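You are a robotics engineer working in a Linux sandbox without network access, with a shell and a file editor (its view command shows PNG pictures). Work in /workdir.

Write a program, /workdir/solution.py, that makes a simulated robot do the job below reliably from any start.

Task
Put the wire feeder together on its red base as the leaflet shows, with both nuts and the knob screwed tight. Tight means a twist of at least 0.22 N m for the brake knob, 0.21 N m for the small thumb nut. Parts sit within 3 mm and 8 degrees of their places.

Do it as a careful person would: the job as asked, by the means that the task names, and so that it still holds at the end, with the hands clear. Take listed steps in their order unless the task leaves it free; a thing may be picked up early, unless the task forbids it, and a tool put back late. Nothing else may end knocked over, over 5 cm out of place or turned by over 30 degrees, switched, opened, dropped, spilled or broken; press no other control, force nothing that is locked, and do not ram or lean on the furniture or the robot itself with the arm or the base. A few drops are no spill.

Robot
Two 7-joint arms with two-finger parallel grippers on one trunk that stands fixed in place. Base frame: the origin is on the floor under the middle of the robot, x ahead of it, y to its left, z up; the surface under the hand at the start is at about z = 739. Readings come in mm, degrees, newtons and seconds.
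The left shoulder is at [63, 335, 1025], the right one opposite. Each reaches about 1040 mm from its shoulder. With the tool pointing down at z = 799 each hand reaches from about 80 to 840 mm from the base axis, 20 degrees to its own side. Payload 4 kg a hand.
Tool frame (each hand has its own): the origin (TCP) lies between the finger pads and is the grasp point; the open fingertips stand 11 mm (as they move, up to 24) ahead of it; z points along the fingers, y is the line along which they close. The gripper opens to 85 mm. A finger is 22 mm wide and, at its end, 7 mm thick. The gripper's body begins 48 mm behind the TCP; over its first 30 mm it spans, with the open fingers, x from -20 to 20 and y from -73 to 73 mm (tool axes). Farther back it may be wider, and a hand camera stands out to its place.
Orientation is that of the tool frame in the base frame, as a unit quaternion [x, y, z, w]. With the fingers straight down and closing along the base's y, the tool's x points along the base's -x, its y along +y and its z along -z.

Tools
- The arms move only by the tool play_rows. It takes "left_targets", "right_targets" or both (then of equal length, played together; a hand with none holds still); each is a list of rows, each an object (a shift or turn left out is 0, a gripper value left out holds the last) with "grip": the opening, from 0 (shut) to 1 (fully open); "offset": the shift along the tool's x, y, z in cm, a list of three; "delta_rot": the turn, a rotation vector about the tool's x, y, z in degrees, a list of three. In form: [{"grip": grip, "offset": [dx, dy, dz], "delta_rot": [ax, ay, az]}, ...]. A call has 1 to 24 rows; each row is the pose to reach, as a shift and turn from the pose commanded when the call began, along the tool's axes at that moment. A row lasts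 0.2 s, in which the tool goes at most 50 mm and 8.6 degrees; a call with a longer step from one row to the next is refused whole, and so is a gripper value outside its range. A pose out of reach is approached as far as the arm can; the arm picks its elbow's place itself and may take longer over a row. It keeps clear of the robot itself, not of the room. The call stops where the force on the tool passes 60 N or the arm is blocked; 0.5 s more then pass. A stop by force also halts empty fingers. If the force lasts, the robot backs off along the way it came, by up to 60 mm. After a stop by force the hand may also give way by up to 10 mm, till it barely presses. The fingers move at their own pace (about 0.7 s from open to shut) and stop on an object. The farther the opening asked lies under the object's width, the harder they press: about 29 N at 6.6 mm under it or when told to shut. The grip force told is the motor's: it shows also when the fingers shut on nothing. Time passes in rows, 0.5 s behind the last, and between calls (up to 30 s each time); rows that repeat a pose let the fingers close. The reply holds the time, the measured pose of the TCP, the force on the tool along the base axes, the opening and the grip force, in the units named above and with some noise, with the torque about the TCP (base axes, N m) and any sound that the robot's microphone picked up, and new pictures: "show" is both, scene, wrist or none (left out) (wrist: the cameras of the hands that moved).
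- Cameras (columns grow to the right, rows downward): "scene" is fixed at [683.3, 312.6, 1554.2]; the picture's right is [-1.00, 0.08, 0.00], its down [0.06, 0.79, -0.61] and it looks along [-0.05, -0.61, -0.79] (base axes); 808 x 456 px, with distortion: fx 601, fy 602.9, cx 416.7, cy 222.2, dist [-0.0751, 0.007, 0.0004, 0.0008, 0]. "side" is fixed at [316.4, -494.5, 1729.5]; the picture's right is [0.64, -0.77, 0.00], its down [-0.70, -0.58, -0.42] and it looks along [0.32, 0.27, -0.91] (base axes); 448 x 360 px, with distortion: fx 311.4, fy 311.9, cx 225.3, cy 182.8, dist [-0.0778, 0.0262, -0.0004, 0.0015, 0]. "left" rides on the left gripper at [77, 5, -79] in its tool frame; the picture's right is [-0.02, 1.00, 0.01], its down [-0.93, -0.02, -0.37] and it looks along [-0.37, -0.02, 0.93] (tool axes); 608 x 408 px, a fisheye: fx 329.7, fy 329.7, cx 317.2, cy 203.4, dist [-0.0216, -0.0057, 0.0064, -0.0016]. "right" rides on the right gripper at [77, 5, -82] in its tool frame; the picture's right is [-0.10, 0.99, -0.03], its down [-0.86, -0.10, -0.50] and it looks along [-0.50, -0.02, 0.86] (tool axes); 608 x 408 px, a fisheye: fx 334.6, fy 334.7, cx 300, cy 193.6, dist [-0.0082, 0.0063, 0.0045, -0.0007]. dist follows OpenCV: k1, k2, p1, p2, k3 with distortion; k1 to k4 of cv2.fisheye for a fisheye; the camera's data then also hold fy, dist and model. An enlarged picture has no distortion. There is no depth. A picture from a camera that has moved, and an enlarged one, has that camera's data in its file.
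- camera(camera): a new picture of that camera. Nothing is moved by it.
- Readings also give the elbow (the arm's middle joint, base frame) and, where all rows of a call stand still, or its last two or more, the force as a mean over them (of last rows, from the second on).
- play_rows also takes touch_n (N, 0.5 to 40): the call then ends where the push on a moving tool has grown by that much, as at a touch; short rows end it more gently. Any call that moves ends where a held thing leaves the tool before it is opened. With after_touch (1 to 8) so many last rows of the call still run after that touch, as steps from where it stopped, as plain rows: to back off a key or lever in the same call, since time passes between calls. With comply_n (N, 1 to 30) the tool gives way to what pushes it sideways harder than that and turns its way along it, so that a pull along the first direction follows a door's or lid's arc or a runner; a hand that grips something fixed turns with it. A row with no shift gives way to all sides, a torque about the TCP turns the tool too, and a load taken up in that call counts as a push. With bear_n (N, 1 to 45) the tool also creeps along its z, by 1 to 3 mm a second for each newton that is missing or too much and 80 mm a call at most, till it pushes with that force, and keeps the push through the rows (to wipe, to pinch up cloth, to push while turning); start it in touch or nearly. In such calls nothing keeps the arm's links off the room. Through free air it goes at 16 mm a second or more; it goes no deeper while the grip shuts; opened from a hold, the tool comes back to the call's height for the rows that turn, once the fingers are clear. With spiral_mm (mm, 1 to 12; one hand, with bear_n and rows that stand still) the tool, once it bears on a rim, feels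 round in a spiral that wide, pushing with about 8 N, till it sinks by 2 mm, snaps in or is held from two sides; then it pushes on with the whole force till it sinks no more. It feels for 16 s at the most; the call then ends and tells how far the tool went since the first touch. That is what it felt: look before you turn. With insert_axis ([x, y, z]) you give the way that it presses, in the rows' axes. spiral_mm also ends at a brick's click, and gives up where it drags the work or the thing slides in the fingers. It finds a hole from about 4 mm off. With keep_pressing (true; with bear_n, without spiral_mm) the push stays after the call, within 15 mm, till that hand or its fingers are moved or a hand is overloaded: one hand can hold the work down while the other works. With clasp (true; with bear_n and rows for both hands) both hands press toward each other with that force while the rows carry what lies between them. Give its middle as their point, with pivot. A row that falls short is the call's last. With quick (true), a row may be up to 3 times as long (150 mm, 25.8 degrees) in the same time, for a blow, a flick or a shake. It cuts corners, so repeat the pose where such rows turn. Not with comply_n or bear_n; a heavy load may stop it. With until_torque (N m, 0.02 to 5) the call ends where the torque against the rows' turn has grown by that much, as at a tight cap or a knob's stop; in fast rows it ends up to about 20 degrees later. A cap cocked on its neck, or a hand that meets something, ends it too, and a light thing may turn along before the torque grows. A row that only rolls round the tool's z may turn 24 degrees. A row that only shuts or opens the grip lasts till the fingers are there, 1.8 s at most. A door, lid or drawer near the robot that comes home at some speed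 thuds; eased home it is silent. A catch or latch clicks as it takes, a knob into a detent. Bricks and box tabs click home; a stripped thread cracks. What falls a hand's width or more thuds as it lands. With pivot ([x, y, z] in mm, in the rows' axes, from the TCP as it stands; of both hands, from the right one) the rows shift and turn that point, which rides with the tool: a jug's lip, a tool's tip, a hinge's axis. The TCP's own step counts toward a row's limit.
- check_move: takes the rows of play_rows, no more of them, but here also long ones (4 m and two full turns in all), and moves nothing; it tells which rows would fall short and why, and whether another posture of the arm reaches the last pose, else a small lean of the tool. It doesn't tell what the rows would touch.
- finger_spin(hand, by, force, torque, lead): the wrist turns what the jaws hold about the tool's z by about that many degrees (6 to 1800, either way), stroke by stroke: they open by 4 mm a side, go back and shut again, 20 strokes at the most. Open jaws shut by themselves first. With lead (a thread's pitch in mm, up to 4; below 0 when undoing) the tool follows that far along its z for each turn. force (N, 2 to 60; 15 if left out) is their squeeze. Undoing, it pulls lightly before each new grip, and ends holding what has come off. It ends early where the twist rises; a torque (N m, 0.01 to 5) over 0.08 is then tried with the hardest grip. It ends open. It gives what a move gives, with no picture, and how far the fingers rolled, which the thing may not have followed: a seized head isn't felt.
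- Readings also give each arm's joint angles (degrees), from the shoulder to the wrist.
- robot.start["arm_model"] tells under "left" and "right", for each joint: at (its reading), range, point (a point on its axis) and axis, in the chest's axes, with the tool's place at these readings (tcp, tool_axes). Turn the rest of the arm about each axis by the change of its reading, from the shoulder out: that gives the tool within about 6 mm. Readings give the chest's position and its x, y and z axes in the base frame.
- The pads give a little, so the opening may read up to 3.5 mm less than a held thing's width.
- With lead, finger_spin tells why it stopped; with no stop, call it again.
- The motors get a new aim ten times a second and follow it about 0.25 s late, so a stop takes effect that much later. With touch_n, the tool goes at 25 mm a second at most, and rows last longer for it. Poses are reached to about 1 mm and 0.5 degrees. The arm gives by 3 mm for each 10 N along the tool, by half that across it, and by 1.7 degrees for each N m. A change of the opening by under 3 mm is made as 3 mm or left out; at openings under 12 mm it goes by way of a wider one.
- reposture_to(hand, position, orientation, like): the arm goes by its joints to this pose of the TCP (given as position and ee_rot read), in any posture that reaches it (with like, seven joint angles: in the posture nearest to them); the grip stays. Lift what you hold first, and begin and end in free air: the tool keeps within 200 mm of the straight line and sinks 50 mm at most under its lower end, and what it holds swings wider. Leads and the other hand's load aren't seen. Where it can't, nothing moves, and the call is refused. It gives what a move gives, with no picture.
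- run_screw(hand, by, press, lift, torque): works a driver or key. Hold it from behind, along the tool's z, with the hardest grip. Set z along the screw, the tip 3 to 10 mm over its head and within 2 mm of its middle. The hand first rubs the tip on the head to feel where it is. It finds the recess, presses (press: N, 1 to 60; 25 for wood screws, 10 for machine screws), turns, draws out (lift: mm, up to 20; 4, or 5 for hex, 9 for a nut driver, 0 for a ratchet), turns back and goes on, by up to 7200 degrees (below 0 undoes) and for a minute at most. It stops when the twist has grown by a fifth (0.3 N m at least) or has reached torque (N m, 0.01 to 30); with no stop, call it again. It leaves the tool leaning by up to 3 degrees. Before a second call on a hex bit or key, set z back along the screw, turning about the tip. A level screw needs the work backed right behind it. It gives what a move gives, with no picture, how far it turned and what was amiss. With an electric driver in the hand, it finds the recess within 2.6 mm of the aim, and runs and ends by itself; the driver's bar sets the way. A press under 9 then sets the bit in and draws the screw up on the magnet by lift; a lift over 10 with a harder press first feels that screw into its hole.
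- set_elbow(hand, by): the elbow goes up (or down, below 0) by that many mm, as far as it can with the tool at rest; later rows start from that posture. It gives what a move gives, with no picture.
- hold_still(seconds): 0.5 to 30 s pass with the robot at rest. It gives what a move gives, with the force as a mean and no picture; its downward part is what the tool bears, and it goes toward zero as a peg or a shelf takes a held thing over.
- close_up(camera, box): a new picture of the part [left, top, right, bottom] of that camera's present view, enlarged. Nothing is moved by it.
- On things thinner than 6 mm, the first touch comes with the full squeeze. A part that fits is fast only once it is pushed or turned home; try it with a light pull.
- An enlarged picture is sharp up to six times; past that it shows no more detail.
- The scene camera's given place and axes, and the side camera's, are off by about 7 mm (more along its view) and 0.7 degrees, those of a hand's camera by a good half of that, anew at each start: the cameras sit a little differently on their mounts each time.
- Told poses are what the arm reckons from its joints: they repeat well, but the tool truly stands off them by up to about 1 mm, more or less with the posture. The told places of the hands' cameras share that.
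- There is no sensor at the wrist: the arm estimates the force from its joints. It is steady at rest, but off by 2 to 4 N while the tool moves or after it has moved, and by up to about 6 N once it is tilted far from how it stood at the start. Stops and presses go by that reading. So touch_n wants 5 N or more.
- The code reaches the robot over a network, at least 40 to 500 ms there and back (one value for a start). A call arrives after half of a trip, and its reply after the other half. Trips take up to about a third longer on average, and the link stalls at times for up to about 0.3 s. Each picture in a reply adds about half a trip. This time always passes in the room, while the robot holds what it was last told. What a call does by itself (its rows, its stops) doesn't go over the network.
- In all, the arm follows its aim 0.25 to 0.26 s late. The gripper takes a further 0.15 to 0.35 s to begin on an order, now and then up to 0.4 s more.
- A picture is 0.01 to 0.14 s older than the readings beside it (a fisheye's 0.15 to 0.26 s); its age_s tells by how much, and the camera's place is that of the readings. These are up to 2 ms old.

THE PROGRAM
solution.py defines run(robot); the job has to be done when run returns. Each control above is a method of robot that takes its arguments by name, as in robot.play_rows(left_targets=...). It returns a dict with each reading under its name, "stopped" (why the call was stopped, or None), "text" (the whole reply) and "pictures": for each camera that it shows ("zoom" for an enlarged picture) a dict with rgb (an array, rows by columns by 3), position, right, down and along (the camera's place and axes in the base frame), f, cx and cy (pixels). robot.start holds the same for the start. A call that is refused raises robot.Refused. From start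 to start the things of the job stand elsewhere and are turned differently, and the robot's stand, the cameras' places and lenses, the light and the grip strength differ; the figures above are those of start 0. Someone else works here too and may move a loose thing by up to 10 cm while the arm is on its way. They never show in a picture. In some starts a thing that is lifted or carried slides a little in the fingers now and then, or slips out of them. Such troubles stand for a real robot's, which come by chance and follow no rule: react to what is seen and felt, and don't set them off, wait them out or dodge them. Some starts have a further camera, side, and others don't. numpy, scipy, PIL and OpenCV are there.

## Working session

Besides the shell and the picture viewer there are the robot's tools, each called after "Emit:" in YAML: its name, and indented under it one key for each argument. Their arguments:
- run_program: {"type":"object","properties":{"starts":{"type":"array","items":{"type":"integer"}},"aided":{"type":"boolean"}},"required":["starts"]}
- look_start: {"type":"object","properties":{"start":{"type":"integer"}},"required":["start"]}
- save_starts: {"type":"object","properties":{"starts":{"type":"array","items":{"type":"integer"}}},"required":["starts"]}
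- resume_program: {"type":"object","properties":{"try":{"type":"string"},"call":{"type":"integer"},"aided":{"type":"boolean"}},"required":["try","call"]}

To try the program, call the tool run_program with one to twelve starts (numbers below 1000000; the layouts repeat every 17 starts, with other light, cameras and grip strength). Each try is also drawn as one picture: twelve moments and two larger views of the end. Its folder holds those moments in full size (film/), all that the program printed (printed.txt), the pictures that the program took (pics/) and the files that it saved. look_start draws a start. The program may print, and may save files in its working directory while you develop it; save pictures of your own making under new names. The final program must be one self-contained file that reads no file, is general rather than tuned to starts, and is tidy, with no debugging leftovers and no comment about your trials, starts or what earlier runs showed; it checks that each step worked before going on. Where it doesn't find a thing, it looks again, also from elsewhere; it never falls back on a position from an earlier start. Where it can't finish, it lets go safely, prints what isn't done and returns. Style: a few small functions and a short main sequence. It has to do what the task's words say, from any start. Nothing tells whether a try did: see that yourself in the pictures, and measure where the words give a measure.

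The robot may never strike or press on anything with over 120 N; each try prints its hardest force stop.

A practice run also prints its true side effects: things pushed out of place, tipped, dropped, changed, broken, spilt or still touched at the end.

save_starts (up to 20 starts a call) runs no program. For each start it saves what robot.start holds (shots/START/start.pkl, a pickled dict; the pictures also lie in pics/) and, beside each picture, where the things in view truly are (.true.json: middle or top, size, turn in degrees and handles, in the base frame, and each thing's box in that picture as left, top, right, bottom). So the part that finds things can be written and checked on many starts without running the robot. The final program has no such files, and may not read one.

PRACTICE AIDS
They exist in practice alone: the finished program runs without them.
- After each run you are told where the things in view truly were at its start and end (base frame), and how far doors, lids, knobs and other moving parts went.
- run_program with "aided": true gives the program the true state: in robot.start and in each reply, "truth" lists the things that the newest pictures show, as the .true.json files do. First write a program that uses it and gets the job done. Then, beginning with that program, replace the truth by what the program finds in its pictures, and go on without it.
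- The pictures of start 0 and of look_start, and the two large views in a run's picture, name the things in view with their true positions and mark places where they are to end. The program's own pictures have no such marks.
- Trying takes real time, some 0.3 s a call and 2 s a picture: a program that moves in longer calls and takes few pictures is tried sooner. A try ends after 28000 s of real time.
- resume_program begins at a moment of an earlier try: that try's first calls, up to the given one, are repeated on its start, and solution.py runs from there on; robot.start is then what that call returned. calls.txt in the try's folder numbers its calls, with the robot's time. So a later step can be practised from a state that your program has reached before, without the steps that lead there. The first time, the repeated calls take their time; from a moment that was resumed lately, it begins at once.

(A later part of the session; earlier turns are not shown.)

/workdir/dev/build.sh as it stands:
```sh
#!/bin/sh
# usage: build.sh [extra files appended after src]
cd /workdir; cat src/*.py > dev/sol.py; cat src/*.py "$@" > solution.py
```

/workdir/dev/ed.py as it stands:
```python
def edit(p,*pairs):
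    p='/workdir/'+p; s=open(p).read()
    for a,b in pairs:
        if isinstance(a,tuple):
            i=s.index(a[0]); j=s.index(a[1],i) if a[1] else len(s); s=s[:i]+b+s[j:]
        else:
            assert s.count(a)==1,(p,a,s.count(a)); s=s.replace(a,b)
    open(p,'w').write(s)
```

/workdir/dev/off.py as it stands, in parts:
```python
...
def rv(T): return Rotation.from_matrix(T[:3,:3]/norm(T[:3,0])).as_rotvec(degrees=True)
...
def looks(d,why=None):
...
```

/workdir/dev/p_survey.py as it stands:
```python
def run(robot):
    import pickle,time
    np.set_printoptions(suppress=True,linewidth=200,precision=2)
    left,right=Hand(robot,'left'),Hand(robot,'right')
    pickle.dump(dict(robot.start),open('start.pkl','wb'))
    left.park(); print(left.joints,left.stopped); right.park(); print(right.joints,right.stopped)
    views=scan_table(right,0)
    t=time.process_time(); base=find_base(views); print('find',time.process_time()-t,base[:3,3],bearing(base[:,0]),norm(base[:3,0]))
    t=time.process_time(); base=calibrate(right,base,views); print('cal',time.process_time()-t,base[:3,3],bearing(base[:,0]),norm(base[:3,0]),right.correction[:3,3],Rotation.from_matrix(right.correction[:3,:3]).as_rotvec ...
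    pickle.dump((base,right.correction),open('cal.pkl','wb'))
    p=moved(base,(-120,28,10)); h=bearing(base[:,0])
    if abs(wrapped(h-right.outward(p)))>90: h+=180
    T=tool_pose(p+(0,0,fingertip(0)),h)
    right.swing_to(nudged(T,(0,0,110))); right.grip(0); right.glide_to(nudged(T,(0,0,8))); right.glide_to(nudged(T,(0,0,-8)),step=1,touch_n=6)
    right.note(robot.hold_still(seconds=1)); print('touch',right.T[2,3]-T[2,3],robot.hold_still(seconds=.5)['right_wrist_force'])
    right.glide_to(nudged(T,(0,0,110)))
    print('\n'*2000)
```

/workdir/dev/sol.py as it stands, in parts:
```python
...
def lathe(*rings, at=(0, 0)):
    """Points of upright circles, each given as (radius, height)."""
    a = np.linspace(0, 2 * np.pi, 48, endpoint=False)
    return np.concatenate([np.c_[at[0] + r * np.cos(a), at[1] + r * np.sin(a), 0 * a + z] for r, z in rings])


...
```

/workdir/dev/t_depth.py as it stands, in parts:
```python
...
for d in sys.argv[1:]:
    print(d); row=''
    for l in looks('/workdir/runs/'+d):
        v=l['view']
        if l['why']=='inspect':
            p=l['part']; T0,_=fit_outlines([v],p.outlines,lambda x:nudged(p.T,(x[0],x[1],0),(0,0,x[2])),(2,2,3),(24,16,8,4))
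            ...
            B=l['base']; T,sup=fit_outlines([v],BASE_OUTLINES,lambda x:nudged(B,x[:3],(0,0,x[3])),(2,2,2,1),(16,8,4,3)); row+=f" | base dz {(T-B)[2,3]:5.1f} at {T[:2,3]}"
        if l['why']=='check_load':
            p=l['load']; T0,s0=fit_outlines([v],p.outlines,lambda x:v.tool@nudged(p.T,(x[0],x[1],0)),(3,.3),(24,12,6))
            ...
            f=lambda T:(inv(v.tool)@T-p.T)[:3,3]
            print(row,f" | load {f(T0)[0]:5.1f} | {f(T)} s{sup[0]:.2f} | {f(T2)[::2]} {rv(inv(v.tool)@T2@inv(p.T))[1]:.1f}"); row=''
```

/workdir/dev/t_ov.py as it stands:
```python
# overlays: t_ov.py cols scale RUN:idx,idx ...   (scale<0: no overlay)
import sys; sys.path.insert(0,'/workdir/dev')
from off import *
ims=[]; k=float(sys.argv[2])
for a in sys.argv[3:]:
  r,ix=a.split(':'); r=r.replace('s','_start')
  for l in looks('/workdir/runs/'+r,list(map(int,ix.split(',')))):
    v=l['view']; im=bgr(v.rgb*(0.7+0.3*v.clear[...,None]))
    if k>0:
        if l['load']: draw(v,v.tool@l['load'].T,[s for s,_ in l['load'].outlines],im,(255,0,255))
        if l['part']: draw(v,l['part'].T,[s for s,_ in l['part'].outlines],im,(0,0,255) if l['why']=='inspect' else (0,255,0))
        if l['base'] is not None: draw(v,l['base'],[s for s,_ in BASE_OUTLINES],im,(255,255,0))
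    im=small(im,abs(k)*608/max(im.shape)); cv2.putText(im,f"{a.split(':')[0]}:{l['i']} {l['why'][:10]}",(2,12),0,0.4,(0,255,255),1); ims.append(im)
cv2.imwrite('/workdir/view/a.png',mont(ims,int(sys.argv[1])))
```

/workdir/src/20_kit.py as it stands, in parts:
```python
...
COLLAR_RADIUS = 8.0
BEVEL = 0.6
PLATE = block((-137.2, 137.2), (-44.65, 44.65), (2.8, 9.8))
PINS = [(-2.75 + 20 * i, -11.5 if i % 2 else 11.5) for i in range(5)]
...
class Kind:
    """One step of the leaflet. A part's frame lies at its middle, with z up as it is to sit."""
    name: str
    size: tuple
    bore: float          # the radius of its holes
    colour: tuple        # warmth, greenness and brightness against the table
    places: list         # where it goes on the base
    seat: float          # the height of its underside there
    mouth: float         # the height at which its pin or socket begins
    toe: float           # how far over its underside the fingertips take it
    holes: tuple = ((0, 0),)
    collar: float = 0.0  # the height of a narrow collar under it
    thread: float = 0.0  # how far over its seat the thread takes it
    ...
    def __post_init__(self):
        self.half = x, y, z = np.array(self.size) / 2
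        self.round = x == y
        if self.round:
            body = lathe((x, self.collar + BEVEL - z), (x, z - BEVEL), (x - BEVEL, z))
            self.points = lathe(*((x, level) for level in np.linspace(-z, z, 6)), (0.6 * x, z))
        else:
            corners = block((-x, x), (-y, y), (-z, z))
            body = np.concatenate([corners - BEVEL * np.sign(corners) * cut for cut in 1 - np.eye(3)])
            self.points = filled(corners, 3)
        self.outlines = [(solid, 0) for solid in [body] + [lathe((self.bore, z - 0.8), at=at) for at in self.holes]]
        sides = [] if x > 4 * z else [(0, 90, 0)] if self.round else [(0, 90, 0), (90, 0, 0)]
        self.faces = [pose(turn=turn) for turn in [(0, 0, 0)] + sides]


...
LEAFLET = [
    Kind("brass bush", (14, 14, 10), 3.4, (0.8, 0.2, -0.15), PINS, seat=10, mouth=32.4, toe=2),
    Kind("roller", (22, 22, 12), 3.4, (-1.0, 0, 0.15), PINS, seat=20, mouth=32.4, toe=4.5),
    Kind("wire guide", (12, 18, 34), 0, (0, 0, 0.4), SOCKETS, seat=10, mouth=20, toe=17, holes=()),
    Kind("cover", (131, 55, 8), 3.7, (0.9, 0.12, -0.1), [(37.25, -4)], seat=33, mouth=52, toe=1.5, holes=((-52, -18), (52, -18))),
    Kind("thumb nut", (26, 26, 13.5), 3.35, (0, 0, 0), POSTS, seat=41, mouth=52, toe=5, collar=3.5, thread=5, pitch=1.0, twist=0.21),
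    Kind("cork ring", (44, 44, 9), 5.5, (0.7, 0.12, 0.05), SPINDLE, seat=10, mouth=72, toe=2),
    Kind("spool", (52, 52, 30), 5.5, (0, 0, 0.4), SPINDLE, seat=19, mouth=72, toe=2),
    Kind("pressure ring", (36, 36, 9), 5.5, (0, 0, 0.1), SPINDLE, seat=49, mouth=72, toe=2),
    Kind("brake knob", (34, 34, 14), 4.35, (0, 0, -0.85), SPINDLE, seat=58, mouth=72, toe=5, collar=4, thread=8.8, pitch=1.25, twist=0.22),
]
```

```bash
cd /workdir && python3 - <<'EOF'
import sys; sys.path.insert(0,'/workdir/dev')
from ed import edit
edit('src/20_kit.py',("BEVEL = 0.6\n",""),("    bore: float  ","    bevel: float\n    bore: float  "),
("lathe((x, self.collar + BEVEL - z), (x, z - BEVEL), (x - BEVEL, z))","lathe((x, self.collar + self.bevel - z), (x, z - self.bevel), (x - self.bevel, z))"),("corners - BEVEL","corners - self.bevel"),("z - 0.8), at=at","z - 0.9), at=at"),
("(14, 14, 10), ","(14, 14, 10), 0.1, "),("(22, 22, 12), ","(22, 22, 12), 0.8, "),("(12, 18, 34), ","(12, 18, 34), 0.6, "),("(131, 55, 8), ","(131, 55, 8), 0, "),("(26, 26, 13.5), ","(26, 26, 13.5), 1.0, "),
("(44, 44, 9), ","(44, 44, 9), 0.6, "),("(52, 52, 30), ","(52, 52, 30), 0, "),("(36, 36, 9), ","(36, 36, 9), 0.6, "),("(34, 34, 14), ","(34, 34, 14), 1.2, "))
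edit('dev/t_depth.py',(("        if l['why']=='inspect':","        if l['why']=='check_load':"),""),("in looks('/workdir/runs/'+d):","in looks('/workdir/runs/'+d,'check_load'):"),
(("            print(row,",None),'''            print(f"{p.kind.name.split()[-1][:4]}{l['i']} {f(T0)[0]:.1f}/{s0[0]:.1f} {f(T)[0]:.1f},{f(T)[2]:.1f} {f(T2)[0]:.1f},{f(T2)[2]:.1f},{rv(inv(v.tool)@T2@inv(p.T))[1]:.1f}/{s2[0]:.1f}",end=' | ')
'''),("print(d);","print('\\n'+d);"))
EOF
dev/build.sh dev/dbg.py; python3 dev/t_depth.py 019_start3 019_start13 019_start14; python3 dev/t_ov.py 4 0.55 019s14:101,102,104,106 019s3:77,110 019s13:21 019s10:139; grep -A12 "c441 \|c443 " runs/019_start14/log.txt | cut -c1-130 | head -8
```

```text
019_start3
bush21 0.0/1.0 -0.9,1.3 -0.9,1.2,1.7/1.0 | bush25 0.3/1.0 -0.6,1.4 -0.6,1.3,1.7/1.0 | bush30 -0.4/1.0 -1.2,1.2 -1.2,1.2,1.6/1.0 | bush35 -0.7/1.0 -1.4,0.9 -1.4,0.9,1.7/1.0 | bush40 -0.6/1.0 -1.1,0.8 -1.1,0.8,0.3/1.0 | roll44 -0.1/1.0 0.4,-0.7 0.6,-0.9,1.3/1.0 | roll48 -0.2/1.0 0.6,-1.1 0.6,-1.1,0.1/1.0 | roll52 0.2/1.0 0.7,-0.7 0.7,-0.7,0.4/1.0 | roll57 -0.5/1.0 0.0,-0.6 0.0,-0.7,0.1/1.0 | roll62 -0.5/1.0 -0.1,-0.5 0.1,-0.7,1.2/1.0 | guid67 -0.5/1.0 -0.1,-0.5 0.3,-1.0,-0.7/1.0 | guid72 -0.2/1.0 0.2,-0.5 0.3,-0.6,-0.1/1.0 | cove77 -0.8/0.8 2.1,-1.9 0.4,-1.7,0.8/1.0 | nut81 -0.5/0.7 0.9,-1.5 1.0,-1.7,0.4/0.9 | nut101 -0.9/0.6 0.8,-1.8 0.9,-1.9,0.2/0.9 | ring105 0.0/1.0 -0.3,0.5 -0.4,0.5,-0.0/1.0 | spoo110 -1.0/0.7 0.1,-0.8 0.1,-0.8,-0.1/0.9 | ring114 -0.3/1.0 -0.6,0.5 -0.1,-0.2,1.2/1.0 | knob119 -0.6/0.7 0.5,-1.2 1.1,-1.9,1.1/1.0 | 
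019_start13
bush21 0.2/1.0 -0.2,0.6 -0.1,0.4,1.8/1.0 | bush25 -0.4/1.0 -0.8,0.5 -0.8,0.5,0.4/1.0 | bush45 0.4/1.0 -0.5,1.1 -0.4,1.0,1.6/1.0 | bush52 0.5/1.0 -0.5,1.4 -0.5,1.3,0.6/1.0 | bush57 -0.0/1.0 -0.6,0.8 -0.5,0.7,1.8/1.0 | roll61 -0.1/1.0 0.6,-0.8 0.7,-0.9,0.7/1.0 | roll65 -0.3/1.0 0.3,-0.6 0.4,-0.8,0.9/1.0 | roll69 0.1/1.0 0.7,-0.7 0.8,-0.8,0.5/1.0 | roll73 -0.0/1.0 0.8,-0.9 0.9,-1.0,0.5/1.0 | roll78 0.3/1.0 0.7,-0.5 0.7,-0.5,0.3/1.0 | guid82 0.2/1.0 0.9,-1.0 1.1,-1.2,-0.4/1.0 | guid86 -0.4/1.0 0.3,-0.8 0.3,-0.9,-0.0/1.0 | 
019_start14
bush21 -0.1/1.0 -1.5,2.0 -1.5,2.0,0.1/1.0 | bush25 0.1/0.8 -1.4,2.0 -1.4,2.1,0.1/1.0 | bush29 0.5/0.9 -0.8,1.8 -0.8,1.8,-0.3/1.0 | bush33 -0.6/1.0 -1.8,1.7 -1.8,1.7,0.3/1.0 | bush68 0.0/1.0 -1.1,1.7 -1.1,1.6,1.4/1.0 | roll72 0.1/1.0 -0.2,0.4 -0.2,0.3,0.6/1.0 | roll76 0.4/1.0 0.3,0.2 0.4,0.1,1.1/1.0 | roll80 0.3/1.0 0.0,0.3 0.1,0.3,0.3/1.0 | roll85 0.3/1.0 -0.1,0.5 0.0,0.3,0.9/1.0 | roll90 0.5/1.0 0.6,-0.2 0.6,-0.1,-0.3/1.0 | guid94 -0.1/1.0 -0.4,0.3 -0.0,-0.1,-0.5/1.0 | guid98 0.4/0.8 -1.0,1.5 -1.7,2.3,0.7/1.0 | cove102 0.1/1.0 1.7,-1.0 -0.1,-0.6,0.6/0.9 | cove104 -0.4/0.6 0.7,-2.2 0.7,-2.2,-0.1/1.0 | cove106 -0.2/0.6 1.1,-4.5 1.1,-4.5,-0.1/1.0 | cove123 0.5/1.0 0.9,-0.4 0.8,-0.4,0.2/1.0 | nut128 -0.0/1.0 0.4,-0.6 0.4,-0.6,0.2/0.9 | nut132 0.2/1.0 0.3,-0.1 0.5,-0.4,0.6/0.9 | ring137 0.2/1.0 -0.2,0.6 -0.4,0.8,-0.5/1.0 | spoo142 0.7/1.0 -0.0,0.6 -0.1,0.7,-0.4/1.0 | ring146 0.1/1.0 -0.6,0.8 -0.8,1.1,-0.5/1.0 | knob150 0.7/1.0 1.1,-0.6 1.4,-0.9,0.6/0.9 | 
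```

View /workdir/view/a.png

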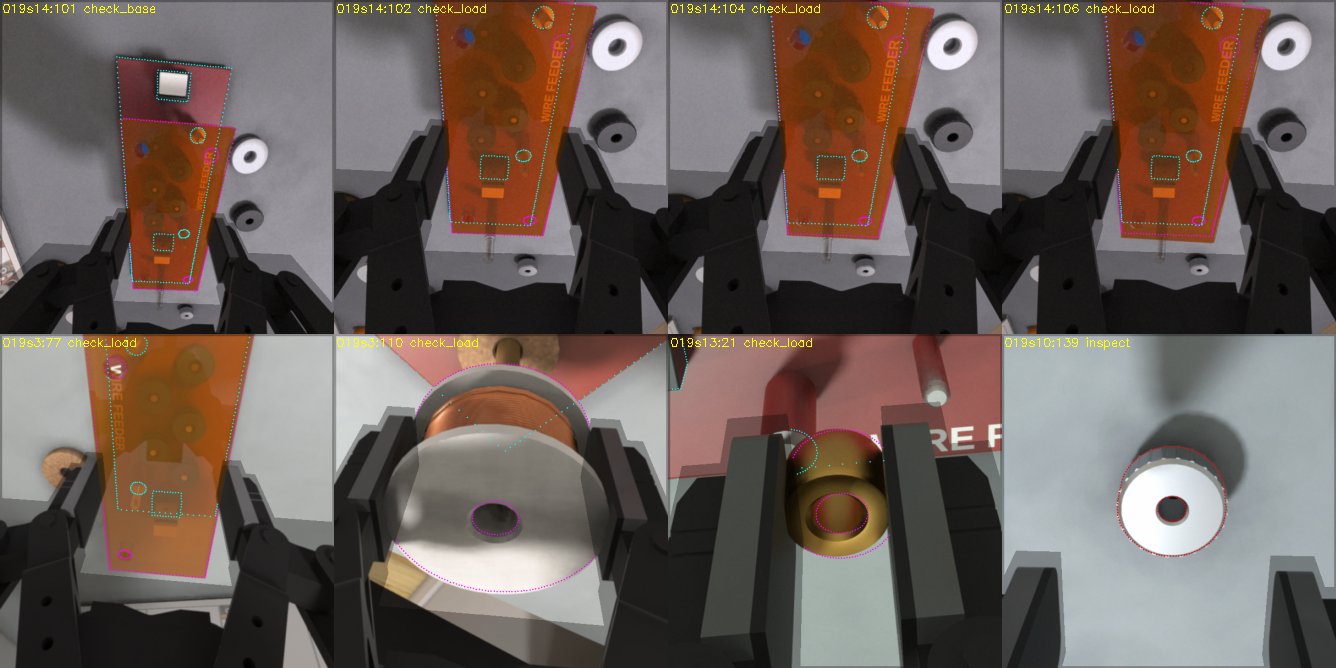

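```bash
cd /workdir && wc -l src/* && cat src/10_geometry.py src/20_kit.py src/30_view.py
```

```text
   89 src/10_geometry.py
   87 src/20_kit.py
  116 src/30_view.py
  150 src/40_hand.py
   77 src/50_base.py
   78 src/60_room.py
   80 src/70_parts.py
  121 src/80_bench.py
  149 src/90_planning.py
  142 src/92_handling.py
   31 src/99_main.py
 1120 total
"""Assembles the wire feeder on its red base, in the order of the leaflet.

Lengths are in mm and angles in degrees; a pose is a 4 x 4 matrix in the robot's base frame.
The kit is described at its nominal size; the pose of a thing also holds the kit's measured scale.
"""
import functools
import itertools
import math
from dataclasses import dataclass

import cv2
import numpy as np
from numpy.linalg import inv, norm
from scipy import ndimage
from scipy.optimize import least_squares
from scipy.spatial import cKDTree
from scipy.spatial.transform import Rotation


class Setback(Exception):
    """A step did not work out; it may be tried again after a new look."""


# ---------------------------------------------------------------- geometry

def pose(shift=(0, 0, 0), turn=(0, 0, 0), scale=1.0):
    T = np.eye(4)
    T[:3, :3] = scale * cv2.Rodrigues(np.radians(np.array(turn, float)))[0]
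    T[:3, 3] = shift
    return T


def moved(T, points):
    return np.asarray(points, float) @ T[:3, :3].T + T[:3, 3]


def nudged(T, shift=(0, 0, 0), turn=(0, 0, 0), scale=1.0):
    """T shifted, and turned about its own origin, along the base axes."""
    return pose(T[:3, 3] + shift, turn, scale) @ pose(-T[:3, 3]) @ T


def lifted(T, by):
    return nudged(T, (0, 0, by))


def apart(A, B):
    return norm(A[:3, 3] - B[:3, 3])


def way_between(A, B):
    """The shift and the turn from A to B, along the axes of A."""
    way = inv(A) @ B
    return way[:3, 3], Rotation.from_matrix(way[:3, :3]).as_rotvec(degrees=True)


def bearing(v):
    return math.degrees(math.atan2(v[1], v[0]))


def wrapped(angle):
    return (angle + 180) % 360 - 180


def unit(v):
    return v / norm(v, axis=-1, keepdims=True)


def tool_pose(position, heading, tilt=0.0):
    """Fingers down, the camera on the side of `heading`, the fingers then swung that way by `tilt`."""
    return pose(position, (0, 0, heading)) @ pose(turn=(180, 0, 0)) @ pose(turn=(0, tilt, 0))


def lathe(*rings, at=(0, 0)):
    """Points of upright circles, each given as (radius, height)."""
    a = np.linspace(0, 2 * np.pi, 48, endpoint=False)
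    return np.concatenate([np.c_[at[0] + r * np.cos(a), at[1] + r * np.sin(a), 0 * a + z] for r, z in rings])


def block(x, y, z):
    return np.array(list(itertools.product(x, y, z)), float)


def filled(corners, step):
    """Points all over the faces of a block, which may taper."""
    grid = block(*(np.linspace(0, 1, math.ceil(side / step) + 1) for side in np.ptp(corners, axis=0)))
    grid = grid[(grid % 1 == 0).any(1)]
    return (1 - abs(grid[:, None] - block((0, 1), (0, 1), (0, 1)))).prod(2) @ corners


# ---------------------------------------------------------------- the kit

TABLE_GUESS = 739.0
PLATE_TOP = 10.0
COLLAR_RADIUS = 8.0
PLATE = block((-137.2, 137.2), (-44.65, 44.65), (2.8, 9.8))
PINS = [(-2.75 + 20 * i, -11.5 if i % 2 else 11.5) for i in range(5)]
POSTS = [(-14.75, -22.0), (89.25, -22.0)]
SOCKETS = [(-46.75, 0.0), (121.25, 0.0)]
SPINDLE = [(-94.75, 0.0)]
SOCKET_WALLS = [block((x - 9.3, x + 9.3), (-12.3, 12.3), (9.8, 19.8)) for x, _ in SOCKETS]
SHOULDERS = [lathe((6, 33), at=at) for at in POSTS]
BASE_OUTLINES = [(PLATE, 1)] + [(solid, -1) for solid in SOCKET_WALLS + SHOULDERS]
BASE_POINTS = np.concatenate(
    [filled(solid, 4) for solid in [PLATE] + SOCKET_WALLS]
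    + [lathe(*((radius, z) for z in range(top, 10, -3)), at=at)[::6]
       for places, radius, top in ((PINS, 3, 32), (POSTS, 6, 33), (POSTS, 3, 52), (SPINDLE, 5, 72)) for at in places])


@dataclass(eq=False)
class Kind:
    """One step of the leaflet. A part's frame lies at its middle, with z up as it is to sit."""
    name: str
    size: tuple
    bevel: float
    bore: float          # the radius of its holes
    colour: tuple        # warmth, greenness and brightness against the table
    places: list         # where it goes on the base
    seat: float          # the height of its underside there
    mouth: float         # the height at which its pin or socket begins
    toe: float           # how far over its underside the fingertips take it
    holes: tuple = ((0, 0),)
    collar: float = 0.0  # the height of a narrow collar under it
    thread: float = 0.0  # how far over its seat the thread takes it
    pitch: float = 0.0
    twist: float = 0.0   # what makes it tight, in N m

    def __post_init__(self):
        self.half = x, y, z = np.array(self.size) / 2
        self.round = x == y
        if self.round:
            body = lathe((x, self.collar + self.bevel - z), (x, z - self.bevel), (x - self.bevel, z))
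            self.points = lathe(*((x, level) for level in np.linspace(-z, z, 6)), (0.6 * x, z))
        else:
            corners = block((-x, x), (-y, y), (-z, z))
            body = np.concatenate([corners - self.bevel * np.sign(corners) * cut for cut in 1 - np.eye(3)])
            self.points = filled(corners, 3)
        self.outlines = [(solid, 0) for solid in [body] + [lathe((self.bore, z - 0.9), at=at) for at in self.holes]]
        sides = [] if x > 4 * z else [(0, 90, 0)] if self.round else [(0, 90, 0), (90, 0, 0)]
        self.faces = [pose(turn=turn) for turn in [(0, 0, 0)] + sides]


@dataclass(eq=False)
class Part:
    kind: Kind
    T: np.ndarray

    @property
    def way_up(self):
        """1 when upright, 0 on its side, -1 upside down."""
        return round(self.T[2, 2])

    @property
    def points(self):
        return moved(self.T, self.kind.points)

    @property
    def outlines(self):
        return self.kind.outlines if self.way_up else self.kind.outlines[:1]

    def encloses(self, point):
        return (abs(moved(inv(self.T), (*point[:2], self.T[2, 3]))) < self.kind.half + 5).all()


LEAFLET = [
    Kind("brass bush", (14, 14, 10), 0.1, 3.4, (0.8, 0.2, -0.15), PINS, seat=10, mouth=32.4, toe=2),
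    Kind("roller", (22, 22, 12), 0.8, 3.4, (-1.0, 0, 0.15), PINS, seat=20, mouth=32.4, toe=4.5),
    Kind("wire guide", (12, 18, 34), 0.6, 0, (0, 0, 0.4), SOCKETS, seat=10, mouth=20, toe=17, holes=()),
    Kind("cover", (131, 55, 8), 0, 3.7, (0.9, 0.12, -0.1), [(37.25, -4)], seat=33, mouth=52, toe=1.5, holes=((-52, -18), (52, -18))),
    Kind("thumb nut", (26, 26, 13.5), 1.0, 3.35, (0, 0, 0), POSTS, seat=41, mouth=52, toe=5, collar=3.5, thread=5, pitch=1.0, twist=0.21),
    Kind("cork ring", (44, 44, 9), 0.6, 5.5, (0.7, 0.12, 0.05), SPINDLE, seat=10, mouth=72, toe=2),
    Kind("spool", (52, 52, 30), 0, 5.5, (0, 0, 0.4), SPINDLE, seat=19, mouth=72, toe=2),
    Kind("pressure ring", (36, 36, 9), 0.6, 5.5, (0, 0, 0.1), SPINDLE, seat=49, mouth=72, toe=2),
    Kind("brake knob", (34, 34, 14), 1.2, 4.35, (0, 0, -0.85), SPINDLE, seat=58, mouth=72, toe=5, collar=4, thread=8.8, pitch=1.25, twist=0.22),
]


# ---------------------------------------------------------------- pictures

def camera_pose(picture):
    T = pose(picture["position"])
    T[:3, :3] = Rotation.from_matrix(np.c_[picture["right"], picture["down"], picture["along"]]).as_matrix()
    return T


def warped(image, H, size, border=cv2.BORDER_CONSTANT):
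    return cv2.warpPerspective(image, H, size, flags=cv2.WARP_INVERSE_MAP | cv2.INTER_LINEAR, borderMode=border)


def redness(rgb):
    return (rgb[..., 0] - rgb[..., 1]) / (rgb[..., 0] + rgb[..., 1] + 20)


class View:
    """An enlarged picture of a hand's camera."""

    def __init__(self, hand, picture):
        self.hand, self.told = hand, camera_pose(picture)
        self.rgb = cv2.GaussianBlur(picture["rgb"].astype(np.float32), (0, 0), 0.7)
        self.shade = np.log(self.rgb.min(2) + 25)
        self.brightness = np.median(self.rgb[::8, ::8].max(2))
        self.K = np.array([[picture["f"], 0, picture["cx"]], [0, picture["f"], picture["cy"]], [0, 0, 1]])
        self.tool = self.told @ inv(hand.mount)
        self.clear = np.zeros(self.rgb.shape[:2], np.uint8)
        self.clear[4:-4, 4:-4] = 1
        for solid in finger_blocks(hand.width):
            self.hide(self.tool, solid, hand.doubt)

    @property
    def T(self):
        return self.told @ self.hand.correction

    def pixels(self, points):
        p = moved(inv(self.T), points) @ self.K.T
        return p[..., :2] / np.maximum(p[..., 2:], 1)

    def from_plane(self, z):
        """The homography from (x, y) at height z to pixels."""
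        P = self.K @ inv(self.T)[:3]
        return np.c_[P[:, :2], P[:, 2] * z + P[:, 3]]

    def colours(self, uv):
        return cv2.remap(self.rgb, uv.astype(np.float32), None, cv2.INTER_LINEAR, borderMode=cv2.BORDER_REPLICATE)

    def tones(self, points):
        """The colours at these points, as shares of the table's."""
        return (np.minimum(self.colours(self.pixels(points)[None])[0] / self.hand.tint, 255) + 10) / (self.brightness + 10)

    def hide(self, T, solid, margin):
        corners = self.pixels(moved(T, solid + margin * np.sign(solid - solid.mean(0))))
        cv2.fillConvexPoly(self.clear, cv2.convexHull(corners.clip(-3e4, 3e4).astype(np.int32)), 0)

    def shows(self, uv):
        u, v = uv.clip(0, np.array(self.clear.shape[::-1]) - 1).astype(int).T
        return self.clear[v, u] > 0

    def outline(self, T, solid):
        """Points of a convex solid along its outline, with the outline's outward normals in the picture."""
        uv = self.pixels(moved(T, solid))
        i = cv2.convexHull(uv.astype(np.float32), returnPoints=False)[:, 0]
        j = np.roll(i, -1)
        side = uv[j] - uv[i]
        length = norm(side, axis=1) + 1e-9
        ends = np.cumsum(length)
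        way = np.linspace(0, ends[-1], int(np.clip(ends[-1] / 5, 24, 240)), endpoint=False)
        k = np.searchsorted(ends, way, side="right")
        rest = ((ends[k] - way) / length[k])[:, None]
        points = solid[i[k]] * rest + solid[j[k]] * (1 - rest)
        seen = self.shows(self.pixels(moved(T, points)))
        return points[seen], (np.c_[side[k, 1], -side[k, 0]] / length[k, None])[seen]

    def edges(self, uv, normals, reach, red_inside):
        """How far along each normal the best edge lies (NaN: none); red_inside is 1, -1, or 0 for any edge."""
        t = np.arange(-reach - 3, reach + 4)
        rgb = self.colours(uv[:, None] + normals[:, None] * t[:, None])
        slope = norm(rgb[:, 3:-1] - rgb[:, 1:-3], axis=2)
        before, here, after = slope[:, :-2], slope[:, 1:-1], slope[:, 2:]
        merit = np.sqrt(here)
        if red_inside:
            merit = red_inside * (redness(rgb[:, 1:-5]) - redness(rgb[:, 5:-1])) - 0.1
        merit = merit * (here >= np.maximum(before, after)) * (here > 6) * np.exp(-0.5 * (t[3:-3] / reach) ** 2)
        exact = t[3:-3] + 0.5 * (before - after) / np.minimum(before - 2 * here + after, -1e-6)
        return np.where(merit.max(1) > 0, exact[np.arange(len(uv)), merit.argmax(1)], np.nan)


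def fit_outlines(views, outlines, place, slack, reaches):
    """Adjusts the parameters of place(x) till the outlines lie on edges in all views.

    `slack` is how far each parameter may be expected to go from zero.
    Returns the pose and the share of each outline that lies on an edge.
    """
    x, slack = np.zeros(len(slack)), np.array(slack, float)

    def misses(x):
        T = place(x)
        return [((view.pixels(moved(T, points)) - found) * normals).sum(1) for view, points, normals, found, _ in pairs]

    for reach in reaches:
        T, pairs = place(x), []
        for view, (number, (solid, red_inside)) in itertools.product(views, enumerate(outlines)):
            points, normals = view.outline(T, solid)
            if len(points):
                uv = view.pixels(moved(T, points))
                found = uv + normals * view.edges(uv, normals, reach, red_inside)[:, None]
                pairs.append((view, points, normals, found, number))
        x = least_squares(lambda x: np.nan_to_num(np.concatenate(misses(x) + [x / slack])), x,
                          loss="cauchy", f_scale=reach / 5, x_scale=slack, max_nfev=15).x
    hits = np.zeros((len(outlines), 2))
    for pair, miss in zip(pairs, misses(x)):
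        hits[pair[-1]] += (abs(miss) < 0.6 * reaches[-1]).sum(), len(miss)
    return place(x), hits[:, 0] / np.maximum(hits[:, 1], 1)
```

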